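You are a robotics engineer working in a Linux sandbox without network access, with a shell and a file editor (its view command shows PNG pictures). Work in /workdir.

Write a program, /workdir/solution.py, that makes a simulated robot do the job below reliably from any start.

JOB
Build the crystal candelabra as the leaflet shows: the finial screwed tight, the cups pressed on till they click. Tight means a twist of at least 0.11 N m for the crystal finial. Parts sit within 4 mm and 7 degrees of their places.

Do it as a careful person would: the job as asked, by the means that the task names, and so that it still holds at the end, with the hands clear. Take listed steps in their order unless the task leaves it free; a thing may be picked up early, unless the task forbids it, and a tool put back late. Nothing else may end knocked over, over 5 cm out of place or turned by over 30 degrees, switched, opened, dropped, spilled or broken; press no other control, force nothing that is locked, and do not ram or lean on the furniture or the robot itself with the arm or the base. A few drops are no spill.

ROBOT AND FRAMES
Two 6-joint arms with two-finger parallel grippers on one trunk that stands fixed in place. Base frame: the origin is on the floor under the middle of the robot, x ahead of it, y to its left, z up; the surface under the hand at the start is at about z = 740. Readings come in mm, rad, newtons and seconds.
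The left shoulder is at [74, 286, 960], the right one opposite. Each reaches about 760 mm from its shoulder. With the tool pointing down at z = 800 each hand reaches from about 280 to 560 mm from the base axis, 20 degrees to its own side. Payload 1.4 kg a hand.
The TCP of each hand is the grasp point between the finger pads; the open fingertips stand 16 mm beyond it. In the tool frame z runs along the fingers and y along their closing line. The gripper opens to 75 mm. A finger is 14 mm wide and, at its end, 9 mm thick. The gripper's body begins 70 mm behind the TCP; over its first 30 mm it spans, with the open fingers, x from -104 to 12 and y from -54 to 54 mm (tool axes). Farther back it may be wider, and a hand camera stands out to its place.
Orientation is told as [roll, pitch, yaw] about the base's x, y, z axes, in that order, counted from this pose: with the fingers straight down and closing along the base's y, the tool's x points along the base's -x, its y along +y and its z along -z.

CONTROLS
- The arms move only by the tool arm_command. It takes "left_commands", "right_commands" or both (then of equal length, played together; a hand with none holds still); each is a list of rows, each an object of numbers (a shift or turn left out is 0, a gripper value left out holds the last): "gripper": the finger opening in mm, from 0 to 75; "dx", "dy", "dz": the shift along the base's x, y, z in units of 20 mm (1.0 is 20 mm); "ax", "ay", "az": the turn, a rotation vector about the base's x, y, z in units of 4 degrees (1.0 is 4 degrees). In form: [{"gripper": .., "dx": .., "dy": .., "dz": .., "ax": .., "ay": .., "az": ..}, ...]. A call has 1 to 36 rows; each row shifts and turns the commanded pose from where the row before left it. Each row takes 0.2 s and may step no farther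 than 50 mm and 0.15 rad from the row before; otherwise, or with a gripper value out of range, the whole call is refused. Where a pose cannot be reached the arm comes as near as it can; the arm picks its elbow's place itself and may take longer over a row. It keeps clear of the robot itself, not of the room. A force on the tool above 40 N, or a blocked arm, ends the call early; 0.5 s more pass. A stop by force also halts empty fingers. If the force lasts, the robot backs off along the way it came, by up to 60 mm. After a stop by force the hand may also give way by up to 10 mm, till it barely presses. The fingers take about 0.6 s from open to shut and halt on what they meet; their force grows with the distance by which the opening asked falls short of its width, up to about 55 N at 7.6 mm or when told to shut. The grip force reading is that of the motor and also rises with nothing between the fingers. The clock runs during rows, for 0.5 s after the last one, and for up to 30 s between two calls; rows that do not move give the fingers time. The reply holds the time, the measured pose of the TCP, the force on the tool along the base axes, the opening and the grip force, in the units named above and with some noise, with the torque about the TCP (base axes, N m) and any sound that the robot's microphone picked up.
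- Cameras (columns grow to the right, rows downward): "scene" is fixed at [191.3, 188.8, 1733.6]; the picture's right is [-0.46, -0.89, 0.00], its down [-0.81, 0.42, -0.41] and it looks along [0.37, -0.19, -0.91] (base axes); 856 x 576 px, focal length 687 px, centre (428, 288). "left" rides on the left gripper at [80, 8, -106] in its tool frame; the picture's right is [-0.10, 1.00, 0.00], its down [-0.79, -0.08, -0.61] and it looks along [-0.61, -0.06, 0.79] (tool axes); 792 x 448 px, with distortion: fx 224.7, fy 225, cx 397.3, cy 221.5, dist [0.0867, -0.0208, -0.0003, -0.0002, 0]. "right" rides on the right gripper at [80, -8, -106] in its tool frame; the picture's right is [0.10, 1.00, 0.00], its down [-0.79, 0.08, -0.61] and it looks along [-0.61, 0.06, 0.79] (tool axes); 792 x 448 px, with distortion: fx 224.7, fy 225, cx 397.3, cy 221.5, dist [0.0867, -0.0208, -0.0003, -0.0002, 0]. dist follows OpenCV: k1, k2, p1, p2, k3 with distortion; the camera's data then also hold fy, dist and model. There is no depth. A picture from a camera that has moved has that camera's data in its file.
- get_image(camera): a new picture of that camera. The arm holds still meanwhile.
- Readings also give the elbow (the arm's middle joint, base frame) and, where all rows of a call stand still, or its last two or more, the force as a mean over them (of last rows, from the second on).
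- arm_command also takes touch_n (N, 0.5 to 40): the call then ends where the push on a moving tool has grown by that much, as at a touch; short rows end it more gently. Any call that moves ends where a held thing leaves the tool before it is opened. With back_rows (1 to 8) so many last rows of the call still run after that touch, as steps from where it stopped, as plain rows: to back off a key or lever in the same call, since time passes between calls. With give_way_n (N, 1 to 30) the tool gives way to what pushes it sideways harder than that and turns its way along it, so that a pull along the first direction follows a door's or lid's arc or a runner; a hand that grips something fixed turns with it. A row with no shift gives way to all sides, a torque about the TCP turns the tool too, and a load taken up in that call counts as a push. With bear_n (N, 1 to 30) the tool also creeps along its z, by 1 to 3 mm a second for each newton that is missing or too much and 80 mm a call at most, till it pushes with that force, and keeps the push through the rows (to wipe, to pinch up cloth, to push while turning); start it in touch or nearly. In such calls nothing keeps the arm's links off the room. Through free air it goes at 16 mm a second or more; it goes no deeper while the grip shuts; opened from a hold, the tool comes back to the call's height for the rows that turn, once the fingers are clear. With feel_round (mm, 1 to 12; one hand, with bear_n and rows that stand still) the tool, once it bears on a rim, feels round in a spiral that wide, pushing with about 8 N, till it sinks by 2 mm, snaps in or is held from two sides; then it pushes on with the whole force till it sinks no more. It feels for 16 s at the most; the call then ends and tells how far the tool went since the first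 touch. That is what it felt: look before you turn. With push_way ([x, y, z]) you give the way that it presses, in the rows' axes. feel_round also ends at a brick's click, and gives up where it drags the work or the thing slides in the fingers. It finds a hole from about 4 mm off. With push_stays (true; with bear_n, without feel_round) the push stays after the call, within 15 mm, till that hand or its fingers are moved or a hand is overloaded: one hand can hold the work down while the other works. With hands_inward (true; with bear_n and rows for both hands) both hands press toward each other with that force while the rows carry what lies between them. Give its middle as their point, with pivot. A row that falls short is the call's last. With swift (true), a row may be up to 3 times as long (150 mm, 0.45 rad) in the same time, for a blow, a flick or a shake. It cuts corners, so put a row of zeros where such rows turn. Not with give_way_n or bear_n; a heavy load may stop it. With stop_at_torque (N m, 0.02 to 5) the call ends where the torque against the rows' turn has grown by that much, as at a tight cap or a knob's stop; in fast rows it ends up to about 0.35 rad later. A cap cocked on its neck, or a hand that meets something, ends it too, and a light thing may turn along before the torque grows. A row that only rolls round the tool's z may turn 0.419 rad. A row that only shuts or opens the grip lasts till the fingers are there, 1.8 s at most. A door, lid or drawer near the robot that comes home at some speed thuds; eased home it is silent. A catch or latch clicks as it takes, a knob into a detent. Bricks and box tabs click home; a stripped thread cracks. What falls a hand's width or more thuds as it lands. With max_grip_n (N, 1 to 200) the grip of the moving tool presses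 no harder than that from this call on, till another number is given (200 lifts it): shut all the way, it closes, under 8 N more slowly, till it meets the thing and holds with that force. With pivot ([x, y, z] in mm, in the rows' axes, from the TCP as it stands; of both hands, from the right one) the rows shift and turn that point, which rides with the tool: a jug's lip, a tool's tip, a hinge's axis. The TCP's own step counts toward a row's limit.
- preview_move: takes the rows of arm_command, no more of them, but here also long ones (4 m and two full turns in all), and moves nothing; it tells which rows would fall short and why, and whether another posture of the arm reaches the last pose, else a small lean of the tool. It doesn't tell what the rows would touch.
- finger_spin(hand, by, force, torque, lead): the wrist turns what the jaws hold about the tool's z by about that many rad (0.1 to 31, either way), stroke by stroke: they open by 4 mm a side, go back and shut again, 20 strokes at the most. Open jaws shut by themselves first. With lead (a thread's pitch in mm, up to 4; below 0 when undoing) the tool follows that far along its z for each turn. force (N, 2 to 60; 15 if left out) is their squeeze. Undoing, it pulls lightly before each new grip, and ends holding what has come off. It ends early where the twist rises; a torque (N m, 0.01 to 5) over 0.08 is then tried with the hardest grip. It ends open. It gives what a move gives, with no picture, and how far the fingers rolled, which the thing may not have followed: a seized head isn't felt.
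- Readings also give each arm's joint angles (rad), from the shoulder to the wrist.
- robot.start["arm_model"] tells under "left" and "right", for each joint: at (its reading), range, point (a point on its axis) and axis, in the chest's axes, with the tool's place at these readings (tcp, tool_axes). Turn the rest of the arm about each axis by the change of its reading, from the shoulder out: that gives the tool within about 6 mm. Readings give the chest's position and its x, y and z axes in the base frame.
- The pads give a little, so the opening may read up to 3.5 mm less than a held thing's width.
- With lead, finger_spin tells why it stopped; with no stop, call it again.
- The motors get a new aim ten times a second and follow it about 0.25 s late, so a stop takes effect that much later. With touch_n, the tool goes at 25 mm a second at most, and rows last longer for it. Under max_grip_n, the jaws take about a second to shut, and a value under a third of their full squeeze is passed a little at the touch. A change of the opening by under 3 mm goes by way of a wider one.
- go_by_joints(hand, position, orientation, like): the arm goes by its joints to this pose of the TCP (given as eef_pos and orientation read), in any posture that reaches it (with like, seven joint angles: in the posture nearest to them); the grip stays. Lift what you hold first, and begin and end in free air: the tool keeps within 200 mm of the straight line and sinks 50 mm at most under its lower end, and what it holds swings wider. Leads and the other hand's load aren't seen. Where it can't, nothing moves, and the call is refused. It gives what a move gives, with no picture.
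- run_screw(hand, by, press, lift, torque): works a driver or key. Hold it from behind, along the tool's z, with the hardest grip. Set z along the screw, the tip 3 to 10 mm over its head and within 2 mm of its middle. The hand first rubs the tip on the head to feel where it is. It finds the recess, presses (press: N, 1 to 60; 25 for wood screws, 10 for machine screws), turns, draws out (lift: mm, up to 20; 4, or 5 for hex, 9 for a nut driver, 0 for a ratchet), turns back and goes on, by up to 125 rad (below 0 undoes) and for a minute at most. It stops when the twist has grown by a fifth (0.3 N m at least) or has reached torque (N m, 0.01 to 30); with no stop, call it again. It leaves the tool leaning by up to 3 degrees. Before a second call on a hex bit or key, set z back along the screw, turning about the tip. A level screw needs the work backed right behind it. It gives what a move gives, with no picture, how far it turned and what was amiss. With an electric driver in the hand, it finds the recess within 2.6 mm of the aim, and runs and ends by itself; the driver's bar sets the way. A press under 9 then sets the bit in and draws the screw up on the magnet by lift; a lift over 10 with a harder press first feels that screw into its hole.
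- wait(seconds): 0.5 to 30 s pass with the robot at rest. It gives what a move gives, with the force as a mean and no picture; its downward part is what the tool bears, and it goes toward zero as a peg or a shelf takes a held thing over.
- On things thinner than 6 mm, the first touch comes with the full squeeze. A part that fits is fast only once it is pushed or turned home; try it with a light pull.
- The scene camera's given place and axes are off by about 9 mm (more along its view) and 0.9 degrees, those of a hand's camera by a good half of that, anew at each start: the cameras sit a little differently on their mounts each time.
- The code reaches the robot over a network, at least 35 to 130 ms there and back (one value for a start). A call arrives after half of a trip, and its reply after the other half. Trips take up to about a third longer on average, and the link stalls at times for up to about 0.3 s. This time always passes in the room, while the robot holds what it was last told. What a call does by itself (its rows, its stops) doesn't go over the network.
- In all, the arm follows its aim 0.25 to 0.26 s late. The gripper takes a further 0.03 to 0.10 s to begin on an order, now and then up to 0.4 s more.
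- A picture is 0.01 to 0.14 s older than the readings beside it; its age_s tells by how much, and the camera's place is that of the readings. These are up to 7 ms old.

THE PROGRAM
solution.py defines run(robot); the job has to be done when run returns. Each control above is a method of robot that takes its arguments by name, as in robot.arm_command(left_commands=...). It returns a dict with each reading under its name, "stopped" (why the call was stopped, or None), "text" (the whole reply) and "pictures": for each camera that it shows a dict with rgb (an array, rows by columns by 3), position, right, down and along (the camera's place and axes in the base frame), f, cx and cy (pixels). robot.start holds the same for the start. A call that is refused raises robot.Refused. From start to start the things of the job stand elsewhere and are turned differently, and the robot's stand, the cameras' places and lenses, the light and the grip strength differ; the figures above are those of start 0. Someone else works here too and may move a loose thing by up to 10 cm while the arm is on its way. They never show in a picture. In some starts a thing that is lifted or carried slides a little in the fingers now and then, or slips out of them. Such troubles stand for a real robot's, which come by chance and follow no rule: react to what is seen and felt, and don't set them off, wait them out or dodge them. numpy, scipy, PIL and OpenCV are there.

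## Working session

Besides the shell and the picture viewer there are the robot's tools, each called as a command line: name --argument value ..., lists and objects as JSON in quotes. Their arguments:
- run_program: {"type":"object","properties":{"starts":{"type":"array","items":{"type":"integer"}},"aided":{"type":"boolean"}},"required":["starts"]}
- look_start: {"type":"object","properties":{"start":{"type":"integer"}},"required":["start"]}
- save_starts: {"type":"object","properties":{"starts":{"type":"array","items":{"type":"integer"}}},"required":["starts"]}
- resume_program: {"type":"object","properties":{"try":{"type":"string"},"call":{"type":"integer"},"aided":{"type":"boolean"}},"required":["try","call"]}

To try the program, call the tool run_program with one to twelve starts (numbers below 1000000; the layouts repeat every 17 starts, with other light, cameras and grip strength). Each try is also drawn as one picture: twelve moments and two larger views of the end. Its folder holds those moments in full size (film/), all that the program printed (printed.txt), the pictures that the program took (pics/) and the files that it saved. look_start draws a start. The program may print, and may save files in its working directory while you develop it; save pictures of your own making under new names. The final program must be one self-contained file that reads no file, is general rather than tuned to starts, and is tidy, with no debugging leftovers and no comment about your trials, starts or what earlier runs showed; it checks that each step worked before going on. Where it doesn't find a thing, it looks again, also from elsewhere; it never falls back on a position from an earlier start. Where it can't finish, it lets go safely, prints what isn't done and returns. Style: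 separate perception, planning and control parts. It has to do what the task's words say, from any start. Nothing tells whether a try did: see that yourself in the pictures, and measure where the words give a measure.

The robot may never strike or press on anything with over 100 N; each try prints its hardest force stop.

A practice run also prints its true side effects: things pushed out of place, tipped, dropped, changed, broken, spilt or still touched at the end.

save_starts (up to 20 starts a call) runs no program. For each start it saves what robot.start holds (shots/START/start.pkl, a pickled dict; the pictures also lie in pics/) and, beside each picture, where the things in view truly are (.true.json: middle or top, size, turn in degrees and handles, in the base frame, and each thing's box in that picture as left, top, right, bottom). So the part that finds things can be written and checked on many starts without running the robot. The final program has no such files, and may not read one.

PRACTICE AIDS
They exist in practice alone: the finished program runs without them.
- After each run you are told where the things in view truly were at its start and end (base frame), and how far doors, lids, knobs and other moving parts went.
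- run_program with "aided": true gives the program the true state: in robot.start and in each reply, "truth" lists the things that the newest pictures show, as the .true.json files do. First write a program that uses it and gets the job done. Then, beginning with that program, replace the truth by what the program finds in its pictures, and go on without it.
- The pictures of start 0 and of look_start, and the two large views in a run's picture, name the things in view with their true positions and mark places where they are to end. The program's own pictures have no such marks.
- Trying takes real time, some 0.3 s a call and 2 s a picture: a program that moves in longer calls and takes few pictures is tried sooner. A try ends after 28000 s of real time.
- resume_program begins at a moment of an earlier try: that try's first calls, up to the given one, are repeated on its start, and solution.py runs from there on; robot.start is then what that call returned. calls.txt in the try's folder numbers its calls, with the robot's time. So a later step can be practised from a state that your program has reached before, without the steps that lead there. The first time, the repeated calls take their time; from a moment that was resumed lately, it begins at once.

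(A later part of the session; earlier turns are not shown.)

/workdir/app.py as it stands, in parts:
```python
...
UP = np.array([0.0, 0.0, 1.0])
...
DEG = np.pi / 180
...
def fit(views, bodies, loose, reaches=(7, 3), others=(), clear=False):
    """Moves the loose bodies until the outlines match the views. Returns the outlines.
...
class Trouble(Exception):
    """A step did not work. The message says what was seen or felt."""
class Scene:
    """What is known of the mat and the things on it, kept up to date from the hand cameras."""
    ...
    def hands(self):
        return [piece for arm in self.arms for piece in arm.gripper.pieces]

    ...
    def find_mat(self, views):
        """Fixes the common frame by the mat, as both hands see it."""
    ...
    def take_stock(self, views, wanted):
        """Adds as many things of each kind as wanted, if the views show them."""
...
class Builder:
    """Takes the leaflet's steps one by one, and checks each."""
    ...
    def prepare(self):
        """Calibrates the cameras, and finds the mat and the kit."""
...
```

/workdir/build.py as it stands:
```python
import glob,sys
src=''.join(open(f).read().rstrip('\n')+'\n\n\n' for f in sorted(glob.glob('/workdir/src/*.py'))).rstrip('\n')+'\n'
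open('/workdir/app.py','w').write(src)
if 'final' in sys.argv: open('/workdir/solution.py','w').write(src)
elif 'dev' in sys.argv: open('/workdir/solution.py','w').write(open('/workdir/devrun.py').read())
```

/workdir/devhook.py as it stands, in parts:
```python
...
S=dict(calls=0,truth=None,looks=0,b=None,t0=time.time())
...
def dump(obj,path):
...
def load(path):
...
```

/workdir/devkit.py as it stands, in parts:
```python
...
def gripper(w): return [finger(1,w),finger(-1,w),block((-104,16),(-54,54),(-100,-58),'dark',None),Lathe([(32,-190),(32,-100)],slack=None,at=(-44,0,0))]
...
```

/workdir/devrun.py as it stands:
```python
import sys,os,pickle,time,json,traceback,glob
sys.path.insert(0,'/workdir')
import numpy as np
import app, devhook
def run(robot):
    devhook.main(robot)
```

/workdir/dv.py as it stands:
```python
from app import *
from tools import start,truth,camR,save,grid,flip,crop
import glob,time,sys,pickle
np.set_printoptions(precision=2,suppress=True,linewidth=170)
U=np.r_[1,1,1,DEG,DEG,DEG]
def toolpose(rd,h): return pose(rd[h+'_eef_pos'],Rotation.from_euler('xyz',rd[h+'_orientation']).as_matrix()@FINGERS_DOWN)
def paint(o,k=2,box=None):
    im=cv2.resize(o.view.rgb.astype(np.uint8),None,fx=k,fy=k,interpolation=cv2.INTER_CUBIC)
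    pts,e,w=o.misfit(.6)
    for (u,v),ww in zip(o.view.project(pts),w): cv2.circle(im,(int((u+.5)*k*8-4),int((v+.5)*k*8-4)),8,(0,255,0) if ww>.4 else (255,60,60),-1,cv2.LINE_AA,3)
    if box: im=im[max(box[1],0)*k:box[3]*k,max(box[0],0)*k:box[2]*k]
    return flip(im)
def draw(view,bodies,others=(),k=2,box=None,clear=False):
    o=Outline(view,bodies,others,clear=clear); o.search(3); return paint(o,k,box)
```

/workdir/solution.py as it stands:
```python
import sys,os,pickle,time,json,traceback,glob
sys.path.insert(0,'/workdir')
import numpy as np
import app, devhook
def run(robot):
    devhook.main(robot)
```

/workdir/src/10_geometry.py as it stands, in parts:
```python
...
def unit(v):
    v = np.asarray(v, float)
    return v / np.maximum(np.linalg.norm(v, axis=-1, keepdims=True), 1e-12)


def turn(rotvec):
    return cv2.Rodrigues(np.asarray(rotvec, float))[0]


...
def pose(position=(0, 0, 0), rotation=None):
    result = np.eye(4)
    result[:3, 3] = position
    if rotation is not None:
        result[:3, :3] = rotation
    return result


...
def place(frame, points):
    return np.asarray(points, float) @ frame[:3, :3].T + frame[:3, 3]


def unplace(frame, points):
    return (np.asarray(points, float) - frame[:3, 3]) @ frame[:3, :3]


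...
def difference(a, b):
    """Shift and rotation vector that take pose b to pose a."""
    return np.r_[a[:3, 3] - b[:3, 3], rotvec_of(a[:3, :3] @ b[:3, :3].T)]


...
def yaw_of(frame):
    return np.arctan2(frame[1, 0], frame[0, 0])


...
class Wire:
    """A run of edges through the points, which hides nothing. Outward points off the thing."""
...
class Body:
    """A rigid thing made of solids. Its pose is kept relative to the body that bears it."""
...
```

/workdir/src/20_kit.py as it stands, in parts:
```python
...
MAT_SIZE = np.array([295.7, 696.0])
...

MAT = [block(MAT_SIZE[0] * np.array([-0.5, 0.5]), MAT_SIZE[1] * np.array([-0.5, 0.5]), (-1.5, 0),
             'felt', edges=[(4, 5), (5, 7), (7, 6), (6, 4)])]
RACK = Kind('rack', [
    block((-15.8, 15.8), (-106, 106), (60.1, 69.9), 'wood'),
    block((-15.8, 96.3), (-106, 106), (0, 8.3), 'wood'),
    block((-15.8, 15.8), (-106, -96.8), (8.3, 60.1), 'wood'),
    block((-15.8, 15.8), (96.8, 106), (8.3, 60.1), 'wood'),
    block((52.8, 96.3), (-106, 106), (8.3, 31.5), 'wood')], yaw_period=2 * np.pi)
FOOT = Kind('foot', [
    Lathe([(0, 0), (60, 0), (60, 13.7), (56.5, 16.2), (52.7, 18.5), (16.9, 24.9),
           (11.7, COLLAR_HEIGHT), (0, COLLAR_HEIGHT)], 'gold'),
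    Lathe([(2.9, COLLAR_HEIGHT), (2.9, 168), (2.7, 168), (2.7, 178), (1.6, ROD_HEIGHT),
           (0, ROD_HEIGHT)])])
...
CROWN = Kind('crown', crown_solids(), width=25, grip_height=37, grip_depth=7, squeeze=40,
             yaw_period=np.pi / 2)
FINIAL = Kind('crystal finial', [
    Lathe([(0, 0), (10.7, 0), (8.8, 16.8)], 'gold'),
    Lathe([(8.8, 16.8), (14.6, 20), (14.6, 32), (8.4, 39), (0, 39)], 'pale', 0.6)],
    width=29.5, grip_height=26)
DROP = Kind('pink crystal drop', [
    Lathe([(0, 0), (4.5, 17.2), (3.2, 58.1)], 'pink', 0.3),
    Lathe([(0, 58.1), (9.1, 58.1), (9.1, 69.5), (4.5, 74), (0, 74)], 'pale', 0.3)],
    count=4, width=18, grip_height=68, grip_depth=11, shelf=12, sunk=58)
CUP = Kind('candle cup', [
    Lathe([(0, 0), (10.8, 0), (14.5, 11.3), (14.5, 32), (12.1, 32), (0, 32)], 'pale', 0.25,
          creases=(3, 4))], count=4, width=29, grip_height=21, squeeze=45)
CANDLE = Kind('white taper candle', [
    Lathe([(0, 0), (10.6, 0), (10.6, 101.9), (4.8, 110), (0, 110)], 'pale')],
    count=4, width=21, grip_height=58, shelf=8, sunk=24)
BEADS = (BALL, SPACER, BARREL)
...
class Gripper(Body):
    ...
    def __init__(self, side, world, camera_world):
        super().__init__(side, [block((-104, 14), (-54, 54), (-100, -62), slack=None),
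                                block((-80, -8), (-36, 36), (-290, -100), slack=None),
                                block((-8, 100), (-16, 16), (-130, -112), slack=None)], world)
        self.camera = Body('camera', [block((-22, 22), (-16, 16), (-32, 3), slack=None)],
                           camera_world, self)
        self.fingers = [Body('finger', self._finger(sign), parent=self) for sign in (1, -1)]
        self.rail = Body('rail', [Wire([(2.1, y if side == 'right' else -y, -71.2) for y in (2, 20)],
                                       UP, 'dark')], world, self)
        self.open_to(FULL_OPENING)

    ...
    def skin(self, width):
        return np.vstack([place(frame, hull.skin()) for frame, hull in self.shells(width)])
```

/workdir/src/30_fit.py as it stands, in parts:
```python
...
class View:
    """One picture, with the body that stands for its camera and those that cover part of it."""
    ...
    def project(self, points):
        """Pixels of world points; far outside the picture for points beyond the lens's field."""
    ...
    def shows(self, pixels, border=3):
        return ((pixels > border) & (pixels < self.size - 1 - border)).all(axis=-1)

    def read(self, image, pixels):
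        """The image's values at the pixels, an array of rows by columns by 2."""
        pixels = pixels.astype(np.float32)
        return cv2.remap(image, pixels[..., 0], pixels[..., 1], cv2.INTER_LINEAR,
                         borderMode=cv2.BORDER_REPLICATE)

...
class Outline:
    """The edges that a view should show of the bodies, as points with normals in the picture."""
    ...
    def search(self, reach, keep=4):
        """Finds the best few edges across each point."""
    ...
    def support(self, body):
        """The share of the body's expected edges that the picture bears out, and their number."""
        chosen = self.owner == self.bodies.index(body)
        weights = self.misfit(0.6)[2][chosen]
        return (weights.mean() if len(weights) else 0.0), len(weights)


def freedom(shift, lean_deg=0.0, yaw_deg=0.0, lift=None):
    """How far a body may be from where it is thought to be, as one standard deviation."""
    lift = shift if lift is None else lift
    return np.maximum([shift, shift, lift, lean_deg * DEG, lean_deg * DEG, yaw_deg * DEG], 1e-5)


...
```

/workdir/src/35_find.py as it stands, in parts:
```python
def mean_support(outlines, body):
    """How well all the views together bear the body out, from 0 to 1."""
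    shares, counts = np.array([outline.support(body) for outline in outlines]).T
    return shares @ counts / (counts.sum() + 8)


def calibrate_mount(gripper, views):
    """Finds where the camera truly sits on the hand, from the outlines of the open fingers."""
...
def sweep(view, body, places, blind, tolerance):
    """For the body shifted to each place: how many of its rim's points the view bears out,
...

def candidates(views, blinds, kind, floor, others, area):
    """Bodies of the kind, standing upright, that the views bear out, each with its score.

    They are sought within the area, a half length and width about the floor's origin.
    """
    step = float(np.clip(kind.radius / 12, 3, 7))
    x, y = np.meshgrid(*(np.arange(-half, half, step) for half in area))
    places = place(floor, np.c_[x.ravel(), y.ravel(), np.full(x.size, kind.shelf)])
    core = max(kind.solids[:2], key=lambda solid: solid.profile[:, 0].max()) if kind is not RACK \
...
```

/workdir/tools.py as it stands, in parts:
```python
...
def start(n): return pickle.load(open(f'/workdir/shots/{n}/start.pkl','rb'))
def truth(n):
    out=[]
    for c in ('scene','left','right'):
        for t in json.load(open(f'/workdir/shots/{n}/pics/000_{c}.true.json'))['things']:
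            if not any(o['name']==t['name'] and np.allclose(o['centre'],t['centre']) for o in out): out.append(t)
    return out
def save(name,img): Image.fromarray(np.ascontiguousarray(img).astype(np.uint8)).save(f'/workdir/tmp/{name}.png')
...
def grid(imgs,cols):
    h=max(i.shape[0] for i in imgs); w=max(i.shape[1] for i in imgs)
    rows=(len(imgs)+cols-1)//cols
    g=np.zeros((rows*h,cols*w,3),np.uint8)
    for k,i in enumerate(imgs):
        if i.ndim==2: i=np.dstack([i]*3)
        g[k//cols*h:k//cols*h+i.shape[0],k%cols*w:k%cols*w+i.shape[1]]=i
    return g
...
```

View /workdir/tmp/a.png

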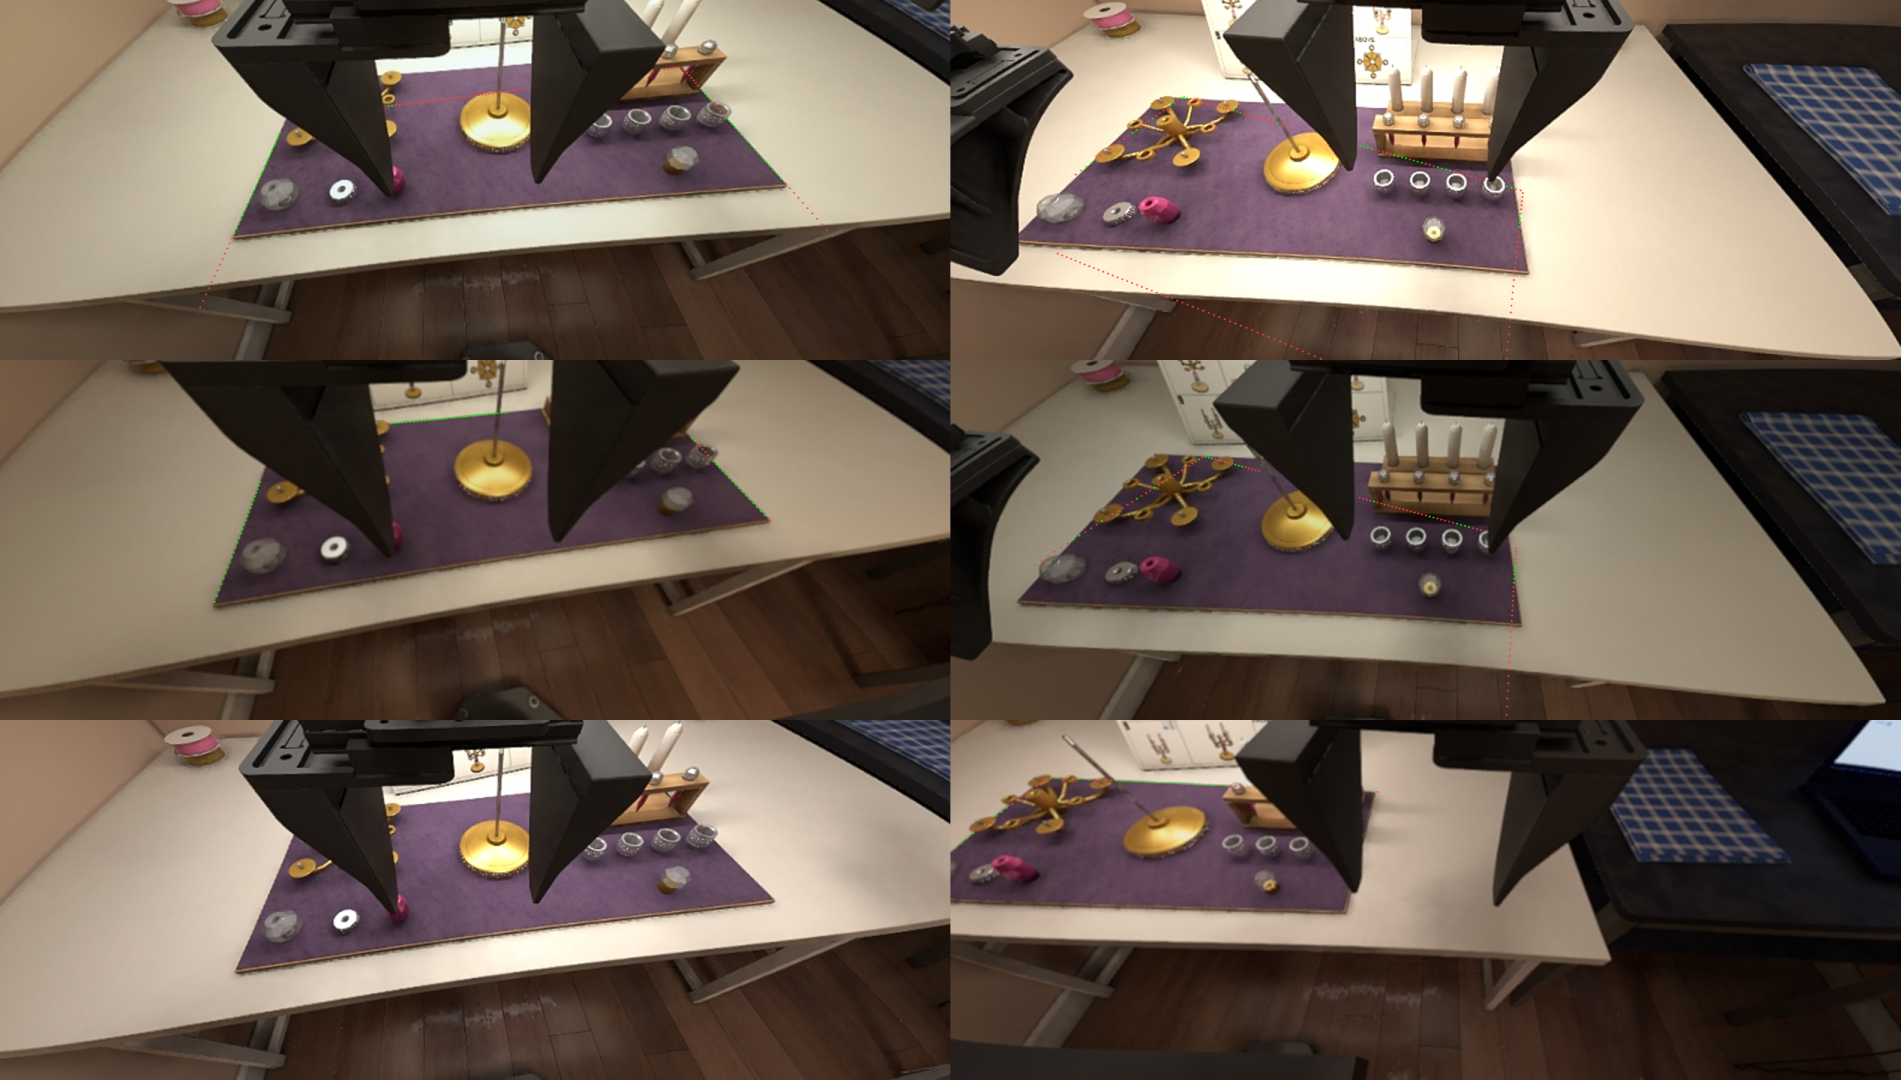

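```bash
cd /workdir; export OMP_NUM_THREADS=1 OPENBLAS_NUM_THREADS=1; python3 - <<'E'
s=open('/workdir/src/20_kit.py').read()
a=s.index('MAT = [block'); b=s.index("RACK = Kind")
s=s[:a]+'''MAT_CORNERS = np.array([(1, -1, 0), (1, 1, 0), (-1, 1, 0), (-1, -1, 0)]) * np.r_[MAT_SIZE / 2, 0]
MAT = [Wire([a, b], unit(a + b), 'felt', 0.2) for a, b in zip(MAT_CORNERS, np.roll(MAT_CORNERS, 1, 0))]
'''+s[b:]
open('/workdir/src/20_kit.py','w').write(s)
s=open('/workdir/src/35_find.py').read()
a=s.index('def candidates')
s=s[:a]+'''def coverage(views, blinds, kind, rotation, places, count):
    """For the kind at each place, the share of some points on it that show in its colours."""
    marks = [(point, solid.colour) for solid in kind.solids if solid.colour
             for point in solid.centre + 0.6 * (solid.skin() - solid.centre)]
    marks = [marks[int(i)] for i in np.linspace(0, len(marks) - 1, count + 2)[1:-1]]
    found, expected = np.zeros((2, len(places)))
    for view, blind in zip(views, blinds):
        for point, colour in marks:
            pixels = view.project(places + rotation @ point)
            u, v = np.clip(pixels.round(), 0, view.size - 1).astype(int).T
            seen = view.shows(pixels) * (1 - blind[v, u])
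            found += seen * view.colours[colour][v, u]
            expected += seen
    return found / (expected + 0.25 * count)


def candidates(views, blinds, kind, floor, others, area):
    """Bodies of the kind, standing upright, that the views bear out, each with its score.

    They are sought within the area, a half length and width about the floor's origin.
    """
    step = float(np.clip(kind.radius / 15, 3, 7))
    x, y = np.meshgrid(*(np.arange(-half, half, step) for half in area))
    places = place(floor, np.c_[x.ravel(), y.ravel(), np.full(x.size, kind.shelf)])
    yaws = np.arange(0, kind.yaw_period, step / kind.radius) if kind.yaw_period else [0]
    rotations = [floor[:3, :3] @ turn(UP * yaw) for yaw in yaws]
    covered = np.array([coverage(views, blinds, kind, rotation, places, 24 if kind.yaw_period else 8)
                        for rotation in rotations])
    least = np.sort(covered, axis=None)[-60] if kind.yaw_period else 0.3
    guesses = []
    for rotation, likely in zip(rotations, covered >= least):
        if likely.any():
            body = kind.body(pose(rotation=rotation))
            found, expected = np.sum([sweep(view, body, places[likely], blind, 0.55 * step)
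                                      for view, blind in zip(views, blinds)], axis=0)
            scores = found / (expected + 12)
            guesses += [(scores[i], pose(places[likely][i], rotation)) for i in np.argsort(-scores)[:400]]
    results = []
    for score, frame in sorted(guesses, key=lambda guess: -guess[0]):
        if len(results) >= 2 * kind.count + 4 or score < 0.12:
            break
        if all(np.linalg.norm(frame[:3, 3] - body.position) > kind.radius / 2 for _, body in results):
            body = kind.body(frame)
            loose = {body: freedom(step, 0, 5 if kind.yaw_period else 0, lift=0)}
            outlines = fit(views, [body], loose, (6, 3), others)
            results.append(((score + mean_support(outlines, body)) / 2, body))
    return results
'''
open('/workdir/src/35_find.py','w').write(s)
E
python3 build.py dev; cat > t6.py <<'E'
from dv import *
class R:
    Refused=Exception
for n in sorted(int(f.split('/')[1]) for f in glob.glob('shots/*/start.pkl')):
    R.start=start(n); b=Builder(R); t=time.time()
    V=[View(R.start['pictures'][a.side],a.gripper.camera) for a in b.arms]
    for a,v in zip(b.arms,V): calibrate_mount(a.gripper,[v])
    ok=b.scene.find_mat(V); T=truth(n); f=[x for x in T if 'foot' in x['name']][0]
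    if not ok: print(n,'FAIL'); continue
    sup=[]
    for v in V:
        o=Outline(v,[b.scene.mat],b.scene.hands()); o.search(3); sup.append(o.support(b.scene.mat)[0])
    print(n,np.array(sup),np.round(b.scene.mat.position-f['centre']+(0,0,90)),round(yaw_of(b.scene.mat.world)/DEG-f['yaw']-90,1),*[np.round(difference(a.gripper.world,a.reading)/U) for a in b.arms])
    if n not in (0,3,7): continue
    for v,a in zip(V,b.arms):
        v.camera=Body('c',world=v.camera.world); v.covers=[p for p in b.scene.hands() if p is not a.gripper.camera]
    t=time.time(); b.scene.take_stock(V,{k:k.count for k in (FOOT, RACK, CROWN, DROP, CANDLE, FINIAL, CUP) + BEADS})
    print('   ',round(time.time()-t,1),[(x.name[-9:],*np.round(unplace(b.scene.mat.world,x.position)[:2]+(495,-5)).astype(int).tolist(),round(float(x.score),2)) for x in b.scene.things])
E
python3 t6.py
```

```text
0 [0.78 0.7 ] [-1. -3. -1.] 0.5 [ 0.  1. -2.  2.  2.  1.] [-0. -1.  1.  0. -1. -1.]
    14.7 [('foot', 494, -5, 0.52), ('crown', 540, 231, 0.59), ('andle cup', 456, -260, 0.61), ('ne spacer', 390, 220, 0.6), ('ball bead', 390, 295, 0.6), ('andle cup', 458, -147, 0.56), ('andle cup', 456, -205, 0.56), ('al finial', 382, -229, 0.56), ('andle cup', 456, -315, 0.51), ('rrel bead', 390, 150, 0.47)]
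1 [0.76 0.68] [ 3.  2. -2.] -0.3 [-1. -4. -1. -3. -4.  1.] [ 1.  4.  1. -1.  0. -3.]
2 [0.76 0.71] [ 9.  6. -0.] -0.7 [ 0. -2.  0. -3. -1.  0.] [-0.  2. -1. -3. -0.  1.]
3 [0.81 0.68] [-0.  0. -2.] 1.3 [-3.  1. -2.  1.  3. -2.] [ 3. -1.  2.  1.  2. -1.]
    17.9 [('foot', 496, -6, 0.53), ('rack', 537, -261, 0.47), ('crown', 540, 231, 0.66), ('ball bead', 389, 295, 0.61), ('andle cup', 457, -147, 0.59), ('ne spacer', 390, 219, 0.58), ('andle cup', 456, -259, 0.58), ('andle cup', 456, -203, 0.56), ('andle cup', 382, -229, 0.52), ('rrel bead', 389, 150, 0.52)]
4 [0.79 0.68] [ 1. 10. -1.] 0.5 [-1.  0. -1. -1. -5. -1.] [ 0.  0.  1. -3. -1.  0.]
5 FAIL
6 FAIL
7 [0.78 0.7 ] [ 2.  4. -1.] 0.8 [-4. -5. -2. -2. -1. -3.] [ 4.  5.  2. -1. -1. -3.]
    16.2 [('foot', 494, -4, 0.54), ('rack', 524, -234, 0.35), ('crown', 540, 231, 0.62), ('er candle', 590, -203, 0.36), ('er candle', 610, -203, 0.34), ('er candle', 569, -203, 0.33), ('er candle', 598, -150, 0.32), ('andle cup', 457, -260, 0.62), ('ball bead', 389, 295, 0.6), ('ne spacer', 390, 221, 0.59), ('andle cup', 382, -228, 0.56), ('andle cup', 457, -148, 0.56), ('andle cup', 458, -203, 0.53), ('rrel bead', 390, 151, 0.52)]
8 [0.78 0.72] [-0. -1.  0.] 0.4 [-1.  2. -1.  2.  1. -3.] [ 1. -2. -0. -1.  1.  1.]
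9 [0.79 0.7 ] [ 2.  5. -1.] 0.3 [-0.  1. -2.  1. -1.  0.] [ 0. -1.  1. -1. -2. -2.]
10 FAIL
11 FAIL
12 FAIL
13 FAIL
14 [0.76 0.68] [ 2. -5.  0.] -0.4 [ 1. -1.  0.  0. -1.  1.] [-1.  1. -1.  2.  2.  1.]
15 FAIL
16 FAIL
17 [0.78 0.73] [-0. -2. -1.] 0.1 [ 0.  3. -0.  1.  2.  1.] [-1. -3. -0.  1. -1. -1.]
20 FAIL
21 [0.79 0.71] [ 3. 10.  3.] 0.2 [-1. -2.  2. -1. -4. -2.] [ 1.  2. -3. -2. -2.  0.]
34 [0.75 0.69] [ 0. -5. -3.] 0.4 [ 0. -1. -3.  2.  2.  1.] [-0.  1.  3. -0. -1. -1.]
37 [0.78 0.74] [-1. -6. -1.] 0.1 [-3. -1. -1. -0.  3. -4.] [ 3.  1.  0.  3.  0. -2.]
38 FAIL
1000 [0.76 0.73] [ 0. -4.  0.] -0.3 [ 1. -2. -1.  0. -1.  1.] [-1.  2. -0.  1.  2.  1.]
1001 [0.79 0.72] [ -3. -11.   0.] -0.2 [-2. -3. -1.  2. -0. -2.] [ 1.  3. -0.  5.  1. -1.]
1002 FAIL
1003 FAIL
1004 [0.75 0.64] [ 6.  2. -1.] -0.9 [-1. -4. -0. -3. -4.  0.] [ 1.  4. -0. -1.  0. -3.]
1005 FAIL
1006 [0.8  0.68] [-2. -6. -1.] 0.1 [-2. -0. -0.  1.  3. -3.] [ 2.  0. -0.  4. -0. -2.]
1007 FAIL
1008 FAIL
1009 FAIL
1010 [0.8  0.64] [ 1.  4. -2.] 1.0 [-3. -6. -3. -2. -1. -2.] [ 3.  6.  3. -1. -1. -2.]
1011 [0.82 0.67] [-2.  0. -1.] 0.7 [-1.  2. -2.  2.  1. -3.] [ 1. -2.  1. -2. -0.  2.]
1012 [0.79 0.7 ] [ 0.  5. -1.] 0.4 [-1.  2. -2.  1. -1. -0.] [ 1. -2.  1. -1. -2. -2.]
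1013 [0.78 0.73] [-2. -7.  0.] -0.5 [-1. -2. -1.  1.  1. -1.] [ 1.  2. -0.  3.  0.  0.]
```

```bash
cd /workdir; export OMP_NUM_THREADS=1 OPENBLAS_NUM_THREADS=1; sed -i 's/block((-8, 100), (-16, 16), (-130, -112), slack=None)/block((-8, 58), (-16, 16), (-130, -110), slack=None)/' src/20_kit.py; python3 build.py dev; sed -i 's/if n not in (0,3,7): continue/continue/' t6.py; python3 t6.py | cut -c1-60 | paste - - 
cat > plan.py <<'E'
from devhook import *
def go(robot):
    b=S['b']=Builder(robot); ts=Scene.take_stock
    def stock(self,views,wanted):
        dump((b,views,S['truth']),'survey.pkl'); raise Trouble('stop')
    Scene.take_stock=stock
    try: b.prepare()
    finally: Scene.take_stock=ts
E
```

```text
0 [0.78 0.7 ] [-1. -3. -1.] 0.5 [ 0.  1. -2.  2.  2.  1.] [-	1 [0.76 0.68] [ 3.  2. -2.] -0.3 [-1. -4. -1. -3. -4.  1.] [
2 [0.76 0.71] [ 9.  6. -0.] -0.7 [ 0. -2.  0. -3. -1.  0.] [	3 [0.81 0.68] [-0.  0. -2.] 1.3 [-3.  1. -2.  1.  3. -2.] [ 
4 [0.79 0.68] [ 1. 10. -1.] 0.5 [-1.  0. -1. -1. -5. -1.] [ 	5 [0.78 0.66] [-3. -8.  0.] 0.7 [-2. -3. -1.  2. -1. -1.] [ 
6 [0.78 0.68] [ 1.  2. -1.] -0.3 [ 1.  0. -2.  2. -2. -1.] [	7 [0.78 0.7 ] [ 2.  4. -1.] 0.8 [-4. -5. -2. -2. -1. -3.] [ 
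8 [0.78 0.72] [-0. -1.  0.] 0.4 [-1.  2. -1.  2.  1. -3.] [ 	9 [0.79 0.7 ] [ 2.  5. -1.] 0.3 [-0.  1. -2.  1. -1.  0.] [ 
10 [0.8  0.71] [-1. -1. -2.] 0.2 [-0.  1. -1.  1.  1. -1.] [	11 [0.76 0.7 ] [ 1. -4. -3.] -0.3 [ 1.  1. -1.  0.  3.  5.] 
12 [0.8  0.67] [ 2. -2. -2.] -0.2 [ 0. -1. -1. -1.  0.  0.] 	13 [0.78 0.73] [2. 2. 0.] -0.0 [ 0.  1. -0.  1.  1.  1.] [-0
14 [0.76 0.68] [ 2. -5.  0.] -0.4 [ 1. -1.  0.  0. -1.  1.] 	15 [0.78 0.64] [ -3. -12.   4.] -0.2 [-1. -2.  3.  2.  0. -1
16 [0.76 0.7 ] [ 2.  0. -2.] -0.5 [ 1. -1. -1. -0.  1.  0.] 	17 [0.78 0.73] [-0. -2. -1.] 0.1 [ 0.  3. -0.  1.  2.  1.] [
20 [0.75 0.64] [-1. -8.  3.] -0.0 [-2.  1.  3.  0.  3. -3.] 	21 [0.79 0.71] [ 3. 10.  3.] 0.2 [-1. -2.  2. -1. -4. -2.] [
34 [0.75 0.69] [ 0. -5. -3.] 0.4 [ 0. -1. -3.  2.  2.  1.] [	37 [0.78 0.74] [-1. -6. -1.] 0.1 [-3. -1. -1. -0.  3. -4.] [
38 [0.79 0.75] [ 3. 10. -0.] 0.3 [-1. -1. -1. -2. -5. -2.] [	1000 [0.76 0.73] [ 0. -4.  0.] -0.3 [ 1. -2. -1.  0. -1.  1.
1001 [0.79 0.72] [ -3. -11.   0.] -0.2 [-2. -3. -1.  2. -0. 	1002 [0.78 0.68] [ 2. -6.  1.] -0.3 [ 1. -1. -0. -1.  1.  1.
1003 [0.77 0.69] [-1. -3. -2.] 0.6 [ 1.  2. -2.  2.  2.  1.]	1004 [0.75 0.64] [ 6.  2. -1.] -0.9 [-1. -4. -0. -3. -4.  0.
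1005 [0.79 0.67] [ 3.  9. -4.] -1.6 [ 1.  2. -2. -3. -1. -0.	1006 [0.8  0.68] [-2. -6. -1.] 0.1 [-2. -0. -0.  1.  3. -3.]
1007 [0.8 0.7] [0. 9. 2.] 0.2 [-1. -0.  1. -1. -4. -2.] [ 1.	1008 [0.8  0.66] [-2.  2. -2.] 1.4 [-2. -0. -2.  2. -0. -1.]
1009 [0.81 0.67] [ 1.  0. -2.] 0.1 [ 1. -1. -5.  2. -2. -1.]	1010 [0.8  0.64] [ 1.  4. -2.] 1.0 [-3. -6. -3. -2. -1. -2.]
1011 [0.82 0.67] [-2.  0. -1.] 0.7 [-1.  2. -2.  2.  1. -3.]	1012 [0.79 0.7 ] [ 0.  5. -1.] 0.4 [-1.  2. -2.  1. -1. -0.]
1013 [0.78 0.73] [-2. -7.  0.] -0.5 [-1. -2. -1.  1.  1. -1.	
```

run_program --starts '[0,2,3,5]' --aided true

```text
start 0: the program ran to its end; ended at 10 s after 8 calls; force stops 0; side effects: none; picture: runs/006_start0/film.png
truly, at the start (base frame, mm): candelabra foot middle [495.0, -5.0, 838.0], turned -90.0 degrees; crystal ball bead middle [390.0, 295.0, 765.0], turned -90.0 degrees; rhinestone spacer middle [390.0, 220.0, 754.0], turned -90.0 degrees; pink barrel bead middle [390.0, 150.0, 770.0], turned -90.0 degrees; candelabra crown middle [540.0, 230.0, 770.0], turned -45.0 degrees; pink crystal drop middle [535.0, -150.0, 797.0], turned -90.0 degrees; white taper candle middle [610.0, -150.0, 811.0], turned -90.0 degrees; pink crystal drop middle [535.0, -205.0, 797.0], turned -90.0 degrees; white taper candle middle [610.0, -205.0, 811.0], turned -90.0 degrees; pink crystal drop middle [535.0, -260.0, 797.0], turned -90.0 degrees; white taper candle middle [610.0, -260.0, 811.0], turned -90.0 degrees; pink crystal drop middle [535.0, -315.0, 797.0], turned -90.0 degrees; white taper candle middle [610.0, -315.0, 811.0], turned -90.0 degrees; crystal finial middle [383.0, -230.0, 767.0], turned 180.0 degrees; candle cup middle [455.0, -150.0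, 764.0], turned 180.0 degrees; candle cup middle [455.0, -205.0, 764.0], turned 180.0 degrees
truly, at the end (base frame, mm): candelabra foot middle [495.0, -5.0, 838.0], turned -90.0 degrees; crystal ball bead middle [390.0, 295.0, 765.0], turned -90.0 degrees; rhinestone spacer middle [390.0, 220.0, 754.0], turned -90.0 degrees; pink barrel bead middle [390.0, 150.0, 770.0], turned -90.0 degrees; candelabra crown middle [540.0, 230.0, 770.0], turned -45.0 degrees; pink crystal drop middle [535.0, -150.0, 797.0], turned -90.0 degrees; white taper candle middle [610.0, -150.0, 811.0], turned -90.0 degrees; pink crystal drop middle [535.0, -205.0, 797.0], turned -90.0 degrees; white taper candle middle [610.0, -205.0, 811.0], turned -90.0 degrees; pink crystal drop middle [535.0, -260.0, 797.0], turned -90.0 degrees; white taper candle middle [610.0, -260.0, 811.0], turned -90.0 degrees; pink crystal drop middle [535.0, -315.0, 797.0], turned -90.0 degrees; white taper candle middle [610.0, -315.0, 811.0], turned -90.0 degrees; crystal finial middle [383.0, -230.0, 767.0], turned 180.0 degrees; candle cup middle [455.0, -150.0, 764.0], turned 180.0 degrees; candle cup middle [455.0, -205.0, 764.0], turned 180.0 degrees
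Traceback (most recent call last):
  File "/workdir/devhook.py", line 90, in main
    try: g['go'](Spy(robot))
         ~~~~~~~^^^^^^^^^^^^
  File "<string>", line 7, in go
  File "/workdir/app.py", line 1389, in prepare
    scene.take_stock(views, {kind: kind.count for kind in (FOOT, RACK, CROWN, DROP, CANDLE, FINIAL, CUP) + BEADS})
    ~~~~~~~~~~~~~~~~^^^^^^^^^^^^^^^^^^^^^^^^^^^^^^^^^^^^^^^^^^^^^^^^^^^^^^^^^^^^^^^^^^^^^^^^^^^^^^^^^^^^^^^^^^^^^^
  File "<string>", line 5, in stock
app.Trouble: stop

checkpoint end call 8 t 9.5 real 13

start 2: the program ran to its end; ended at 11 s after 8 calls; force stops 0; side effects: none; picture: runs/006_start2/film.png
truly, at the start (base frame, mm): candelabra foot middle [490.0, -17.0, 838.0], turned -89.0 degrees; crystal ball bead middle [382.0, 282.0, 765.0], turned -89.0 degrees; rhinestone spacer middle [383.0, 207.0, 754.0], turned -89.0 degrees; pink barrel bead middle [384.0, 137.0, 770.0], turned -89.0 degrees; candelabra crown middle [533.0, 218.0, 770.0], turned -44.0 degrees; pink crystal drop middle [531.0, -162.0, 797.0], turned -89.0 degrees; white taper candle middle [606.0, -161.0, 811.0], turned -89.0 degrees; pink crystal drop middle [532.0, -217.0, 797.0], turned -89.0 degrees; white taper candle middle [607.0, -216.0, 811.0], turned -89.0 degrees; pink crystal drop middle [532.0, -272.0, 797.0], turned -89.0 degrees; white taper candle middle [607.0, -271.0, 811.0], turned -89.0 degrees; pink crystal drop middle [533.0, -327.0, 797.0], turned -89.0 degrees; white taper candle middle [608.0, -326.0, 811.0], turned -89.0 degrees; crystal finial middle [380.0, -243.0, 767.0], turned -179.0 degrees; candle cup middle [451.0, -163.0, 764.0], turned -179.0 degrees; candle cup middle [452.0, -218.0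, 764.0], turned -179.0 degrees
truly, at the end (base frame, mm): candelabra foot middle [490.0, -17.0, 838.0], turned -89.0 degrees; crystal ball bead middle [382.0, 282.0, 765.0], turned -89.0 degrees; rhinestone spacer middle [383.0, 207.0, 754.0], turned -89.0 degrees; pink barrel bead middle [384.0, 137.0, 770.0], turned -89.0 degrees; candelabra crown middle [533.0, 218.0, 770.0], turned -44.0 degrees; pink crystal drop middle [531.0, -162.0, 797.0], turned -89.0 degrees; white taper candle middle [606.0, -161.0, 811.0], turned -89.0 degrees; pink crystal drop middle [532.0, -217.0, 797.0], turned -89.0 degrees; white taper candle middle [607.0, -216.0, 811.0], turned -89.0 degrees; pink crystal drop middle [532.0, -272.0, 797.0], turned -89.0 degrees; white taper candle middle [607.0, -271.0, 811.0], turned -89.0 degrees; pink crystal drop middle [533.0, -327.0, 797.0], turned -89.0 degrees; white taper candle middle [608.0, -326.0, 811.0], turned -89.0 degrees; crystal finial middle [380.0, -243.0, 767.0], turned -179.0 degrees; candle cup middle [451.0, -163.0, 764.0], turned -179.0 degrees; candle cup middle [452.0, -218.0, 764.0], turned -179.0 degrees
Traceback (most recent call last):
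  File "/workdir/devhook.py", line 90, in main
    try: g['go'](Spy(robot))
         ~~~~~~~^^^^^^^^^^^^
  File "<string>", line 7, in go
  File "/workdir/app.py", line 1389, in prepare
    scene.take_stock(views, {kind: kind.count for kind in (FOOT, RACK, CROWN, DROP, CANDLE, FINIAL, CUP) + BEADS})
    ~~~~~~~~~~~~~~~~^^^^^^^^^^^^^^^^^^^^^^^^^^^^^^^^^^^^^^^^^^^^^^^^^^^^^^^^^^^^^^^^^^^^^^^^^^^^^^^^^^^^^^^^^^^^^^
  File "<string>", line 5, in stock
app.Trouble: stop

checkpoint end call 8 t 10.0 real 13

start 3: the program ran to its end; ended at 10 s after 8 calls; force stops 0; side effects: none; picture: runs/006_start3/film.png
truly, at the start (base frame, mm): candelabra foot middle [495.0, -5.0, 838.0], turned -90.0 degrees; crystal ball bead middle [390.0, 295.0, 765.0], turned -90.0 degrees; rhinestone spacer middle [390.0, 220.0, 754.0], turned -90.0 degrees; pink barrel bead middle [390.0, 150.0, 770.0], turned -90.0 degrees; candelabra crown middle [540.0, 230.0, 770.0], turned -45.0 degrees; pink crystal drop middle [535.0, -150.0, 797.0], turned -90.0 degrees; white taper candle middle [610.0, -150.0, 811.0], turned -90.0 degrees; pink crystal drop middle [535.0, -205.0, 797.0], turned -90.0 degrees; white taper candle middle [610.0, -205.0, 811.0], turned -90.0 degrees; pink crystal drop middle [535.0, -260.0, 797.0], turned -90.0 degrees; white taper candle middle [610.0, -260.0, 811.0], turned -90.0 degrees; pink crystal drop middle [535.0, -315.0, 797.0], turned -90.0 degrees; white taper candle middle [610.0, -315.0, 811.0], turned -90.0 degrees; crystal finial middle [383.0, -230.0, 767.0], turned 180.0 degrees; candle cup middle [455.0, -150.0, 764.0], turned 180.0 degrees; candle cup middle [455.0, -205.0, 764.0], turned 180.0 degrees
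truly, at the end (base frame, mm): candelabra foot middle [495.0, -5.0, 838.0], turned -90.0 degrees; crystal ball bead middle [390.0, 295.0, 765.0], turned -90.0 degrees; rhinestone spacer middle [390.0, 220.0, 754.0], turned -90.0 degrees; pink barrel bead middle [390.0, 150.0, 770.0], turned -90.0 degrees; candelabra crown middle [540.0, 230.0, 770.0], turned -45.0 degrees; pink crystal drop middle [535.0, -150.0, 797.0], turned -90.0 degrees; white taper candle middle [610.0, -150.0, 811.0], turned -90.0 degrees; pink crystal drop middle [535.0, -205.0, 797.0], turned -90.0 degrees; white taper candle middle [610.0, -205.0, 811.0], turned -90.0 degrees; pink crystal drop middle [535.0, -260.0, 797.0], turned -90.0 degrees; white taper candle middle [610.0, -260.0, 811.0], turned -90.0 degrees; pink crystal drop middle [535.0, -315.0, 797.0], turned -90.0 degrees; white taper candle middle [610.0, -315.0, 811.0], turned -90.0 degrees; crystal finial middle [383.0, -230.0, 767.0], turned 180.0 degrees; candle cup middle [455.0, -150.0, 764.0], turned 180.0 degrees; candle cup middle [455.0, -205.0, 764.0], turned 180.0 degrees
Traceback (most recent call last):
  File "/workdir/devhook.py", line 90, in main
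    try: g['go'](Spy(robot))
         ~~~~~~~^^^^^^^^^^^^
  File "<string>", line 7, in go
  File "/workdir/app.py", line 1389, in prepare
    scene.take_stock(views, {kind: kind.count for kind in (FOOT, RACK, CROWN, DROP, CANDLE, FINIAL, CUP) + BEADS})
    ~~~~~~~~~~~~~~~~^^^^^^^^^^^^^^^^^^^^^^^^^^^^^^^^^^^^^^^^^^^^^^^^^^^^^^^^^^^^^^^^^^^^^^^^^^^^^^^^^^^^^^^^^^^^^^
  File "<string>", line 5, in stock
app.Trouble: stop

checkpoint end call 8 t 9.4 real 15

start 5: the program ran to its end; ended at 10 s after 8 calls; force stops 0; side effects: none; picture: runs/006_start5/film.png
truly, at the start (base frame, mm): candelabra foot middle [495.0, -5.0, 838.0], turned -90.0 degrees; crystal ball bead middle [390.0, 295.0, 765.0], turned -90.0 degrees; rhinestone spacer middle [390.0, 220.0, 754.0], turned -90.0 degrees; pink barrel bead middle [390.0, 150.0, 770.0], turned -90.0 degrees; candelabra crown middle [540.0, 230.0, 770.0], turned -45.0 degrees; pink crystal drop middle [535.0, -150.0, 797.0], turned -90.0 degrees; white taper candle middle [610.0, -150.0, 811.0], turned -90.0 degrees; pink crystal drop middle [535.0, -205.0, 797.0], turned -90.0 degrees; white taper candle middle [610.0, -205.0, 811.0], turned -90.0 degrees; pink crystal drop middle [535.0, -260.0, 797.0], turned -90.0 degrees; white taper candle middle [610.0, -260.0, 811.0], turned -90.0 degrees; pink crystal drop middle [535.0, -315.0, 797.0], turned -90.0 degrees; white taper candle middle [610.0, -315.0, 811.0], turned -90.0 degrees; crystal finial middle [383.0, -230.0, 767.0], turned 180.0 degrees; candle cup middle [455.0, -150.0, 764.0], turned 180.0 degrees; candle cup middle [455.0, -205.0, 764.0], turned 180.0 degrees
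truly, at the end (base frame, mm): candelabra foot middle [495.0, -5.0, 838.0], turned -90.0 degrees; crystal ball bead middle [390.0, 295.0, 765.0], turned -90.0 degrees; rhinestone spacer middle [390.0, 220.0, 754.0], turned -90.0 degrees; pink barrel bead middle [390.0, 150.0, 770.0], turned -90.0 degrees; candelabra crown middle [540.0, 230.0, 770.0], turned -45.0 degrees; pink crystal drop middle [535.0, -150.0, 797.0], turned -90.0 degrees; white taper candle middle [610.0, -150.0, 811.0], turned -90.0 degrees; pink crystal drop middle [535.0, -205.0, 797.0], turned -90.0 degrees; white taper candle middle [610.0, -205.0, 811.0], turned -90.0 degrees; pink crystal drop middle [535.0, -260.0, 797.0], turned -90.0 degrees; white taper candle middle [610.0, -260.0, 811.0], turned -90.0 degrees; pink crystal drop middle [535.0, -315.0, 797.0], turned -90.0 degrees; white taper candle middle [610.0, -315.0, 811.0], turned -90.0 degrees; crystal finial middle [383.0, -230.0, 767.0], turned 180.0 degrees; candle cup middle [455.0, -150.0, 764.0], turned 180.0 degrees; candle cup middle [455.0, -205.0, 764.0], turned 180.0 degrees
Traceback (most recent call last):
  File "/workdir/devhook.py", line 90, in main
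    try: g['go'](Spy(robot))
         ~~~~~~~^^^^^^^^^^^^
  File "<string>", line 7, in go
  File "/workdir/app.py", line 1389, in prepare
    scene.take_stock(views, {kind: kind.count for kind in (FOOT, RACK, CROWN, DROP, CANDLE, FINIAL, CUP) + BEADS})
    ~~~~~~~~~~~~~~~~^^^^^^^^^^^^^^^^^^^^^^^^^^^^^^^^^^^^^^^^^^^^^^^^^^^^^^^^^^^^^^^^^^^^^^^^^^^^^^^^^^^^^^^^^^^^^^
  File "<string>", line 5, in stock
app.Trouble: stop

checkpoint end call 8 t 9.8 real 14
```

```bash
cd /workdir; ls runs; cat runs/*_start2/dev.log | cut -c1-230
```

```text
002_start14
003_start14
005_start0
006_start0
006_start2
006_start3
006_start5
1 t3.6 l n6 d[123.3 143.1 -10.5   2.2 -16.7   0.1] at[382.7 215.8 962.8] lag[-0.9 -2.9  2.6 -0.1  0.  -0. ] F[3.2, -0.7, 1.5] T[0.04, 0.03, -0.01] w20.0 g0.1   
2 t6.1 r n9 d[160.7 254.7  -8.6   2.3 -16.2   0.3] at[ 385.1 -245.7  960.7] lag[-2.5 -0.2 -0.9  0.4  0.4  0.2] F[-1.3, 0.0, -1.6] T[0.0, 0.01, 0.07] w20.0 g0.2   
  LOOK 1 cpu0.2 l q0.69/212 d[ 2.5  3.9 -0.8 -0.6 -0.5 -0.3]
  LOOK 2 cpu0.2 r q0.66/213 d[ 4.6  3.8  3.  -0.8 -0.6 -0.4]
5 t8.6 l n5 d[ -19.1 -120.8    0.3    0.9   -0.    -9.6] at[364.4  99.7 961.9] lag[-0.1  1.7  1.3 -0.5 -0.1  0.1] F[-2.2, 3.8, -0.9] T[-0.06, -0.02, -0.06] w20.0 g0.1   
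6 t10.0 r n4 d[-25.  113.7  -2.9   0.4   0.9  10.4] at[ 362.1 -132.7  958.5] lag[-0.5 -0.9 -0.1  0.1  0.1  0.2] F[-2.7, -2.4, -1.4] T[0.04, 0.0, 0.04] w20.0 g0.1   
  LOOK 3 cpu0.2 l q0.67/237 d[ 0.8 -0.4 -0.8  0.5  0.4  0.3]
  LOOK 4 cpu0.2 r q0.63/236 d[ 2.3 -3.3 -2.2  0.4 -0.2  0.2]
## Traceback (most recent call last):
  File "/workdir/devhook.py", line 90, in main
    try: g['go'](Spy(robot))
         ~~~~~~~^^^^^^^^^^^^
  File "<string>", line 7, in go
  File "/workdir/app.py", line 1389, in prepare
    scene.take_stock(views, {kind: kind.count for kind in (FOOT, RACK, CROWN, DROP, CANDLE, FINIAL, CUP) + BEADS})
    ~~~~~~~~~~~~~~~~^^^^^^^^^^^^^^^^^^^^^^^^^^^^^^^^^^^^^^^^^^^^^^^^^^^^^^^^^^^^^^^^^^^^^^^^^^^^^^^^^^^^^^^^^^^^^^
  File "<string>", line 5, in stock
app.Trouble: stop

## checkpoint end call 8 t 10.0 real 13
```

```bash
cd /workdir; export OMP_NUM_THREADS=1 OPENBLAS_NUM_THREADS=1; cat > t7.py <<'E'
from dv import *
import devhook,app
app.print=print
out=[]; cand=app.candidates
def spy(*a):
    t=time.time(); r=cand(*a)
    if VERB: print('    ',a[2].name[-9:],round(time.time()-t,1),[(*np.round(unplace(b.scene.mat.world,x.position)[:2]+(495,-5)).astype(int).tolist(),round(float(s),2)) for s,x in r[:7]])
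    return r
app.candidates=spy
for i,f in enumerate(sorted(glob.glob(sys.argv[1]))):
    b,V,T=devhook.load(f); t=time.time(); VERB=i==0
    b.scene.take_stock(V,{k:k.count for k in (FOOT, RACK, CROWN, DROP, CANDLE, FINIAL, CUP) + BEADS})
    print(f,round(time.time()-t,1),len(b.scene.things),[(x.name[-9:],*np.round(unplace(b.scene.mat.world,x.position)[:2]+(495,-5)).astype(int).tolist(),round(float(x.score),2)) for x in b.scene.things])
    if i==0: out=[draw(v,[b.scene.mat]+b.scene.things,box=(60,20,730,250)) for v in V]
save('a',grid(out,1))
E
python3 t7.py 'runs/006*/survey.pkl'
```

```text
     foot 1.7 [(495, -5, 0.61), (575, -163, 0.3), (575, -204, 0.27), (582, 270, 0.2), (551, -185, 0.27), (574, -264, 0.25)]
     rack 26.8 [(536, -232, 0.53)]
     crown 6.7 [(540, 230, 0.65)]
     stal drop 1.4 [(585, -206, 0.23), (584, -202, 0.22), (583, -201, 0.22), (588, -206, 0.2), (589, -186, 0.2), (585, -151, 0.2), (583, -202, 0.21)]
     er candle 1.4 [(610, -204, 0.44), (609, -314, 0.45), (609, -314, 0.45), (610, -260, 0.44), (610, -150, 0.44), (587, -203, 0.3), (610, -260, 0.44)]
     ball bead 2.1 [(390, 295, 0.65), (461, -153, 0.36), (459, -258, 0.39), (460, -312, 0.38), (459, -200, 0.37), (457, -209, 0.35)]
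     ne spacer 2.1 [(391, 220, 0.65), (470, -264, 0.45), (469, -322, 0.48), (471, -202, 0.42), (391, -230, 0.33), (467, -321, 0.44)]
     rrel bead 1.2 [(390, 150, 0.59), (390, 150, 0.44), (391, 154, 0.29), (386, 151, 0.28), (390, 150, 0.38), (388, 144, 0.24)]
     al finial 2.8 [(383, -230, 0.58), (455, -149, 0.48), (455, -204, 0.48), (455, -259, 0.47), (454, -314, 0.42), (391, 291, 0.37)]
     andle cup 2.8 [(456, -315, 0.59), (456, -260, 0.59), (455, -150, 0.57), (383, -230, 0.48), (456, -205, 0.57), (393, 291, 0.45), (390, 219, 0.36)]
runs/006_start0/survey.pkl 50.2 15 [('foot', 495, -5, 0.61), ('rack', 536, -232, 0.53), ('crown', 540, 230, 0.65), ('er candle', 609, -314, 0.45), ('er candle', 610, -204, 0.44), ('er candle', 610, -260, 0.44), ('er candle', 610, -150, 0.44), ('ne spacer', 391, 220, 0.65), ('ball bead', 390, 295, 0.65), ('andle cup', 456, -315, 0.59), ('andle cup', 456, -260, 0.59), ('rrel bead', 390, 150, 0.59), ('al finial', 383, -230, 0.58), ('andle cup', 455, -150, 0.57), ('andle cup', 456, -205, 0.57)]
runs/006_start2/survey.pkl 52.3 15 [('foot', 495, -5, 0.56), ('rack', 536, -233, 0.48), ('crown', 541, 230, 0.62), ('er candle', 609, -205, 0.44), ('er candle', 609, -314, 0.42), ('er candle', 609, -260, 0.42), ('er candle', 610, -150, 0.4), ('ne spacer', 390, 220, 0.62), ('ball bead', 390, 295, 0.59), ('andle cup', 456, -261, 0.57), ('andle cup', 455, -315, 0.56), ('andle cup', 455, -206, 0.54), ('andle cup', 455, -150, 0.53), ('al finial', 382, -230, 0.53), ('rrel bead', 390, 150, 0.5)]
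runs/006_start3/survey.pkl 47.9 15 [('foot', 495, -5, 0.57), ('rack', 537, -232, 0.48), ('crown', 540, 230, 0.64), ('er candle', 609, -204, 0.44), ('er candle', 608, -257, 0.42), ('er candle', 609, -313, 0.42), ('er candle', 608, -148, 0.4), ('ball bead', 390, 295, 0.65), ('ne spacer', 390, 220, 0.63), ('andle cup', 456, -259, 0.6), ('andle cup', 456, -315, 0.6), ('al finial', 383, -229, 0.58), ('andle cup', 456, -204, 0.57), ('rrel bead', 390, 150, 0.56), ('andle cup', 457, -149, 0.55)]
runs/006_start5/survey.pkl 43.6 15 [('foot', 495, -4, 0.6), ('rack', 536, -232, 0.52), ('crown', 540, 230, 0.62), ('er candle', 610, -259, 0.45), ('er candle', 610, -204, 0.44), ('er candle', 610, -149, 0.43), ('er candle', 610, -314, 0.43), ('ne spacer', 390, 220, 0.66), ('ball bead', 390, 295, 0.63), ('andle cup', 456, -260, 0.61), ('andle cup', 456, -314, 0.59), ('andle cup', 456, -150, 0.58), ('al finial', 383, -229, 0.57), ('andle cup', 456, -204, 0.57), ('rrel bead', 390, 151, 0.55)]
```

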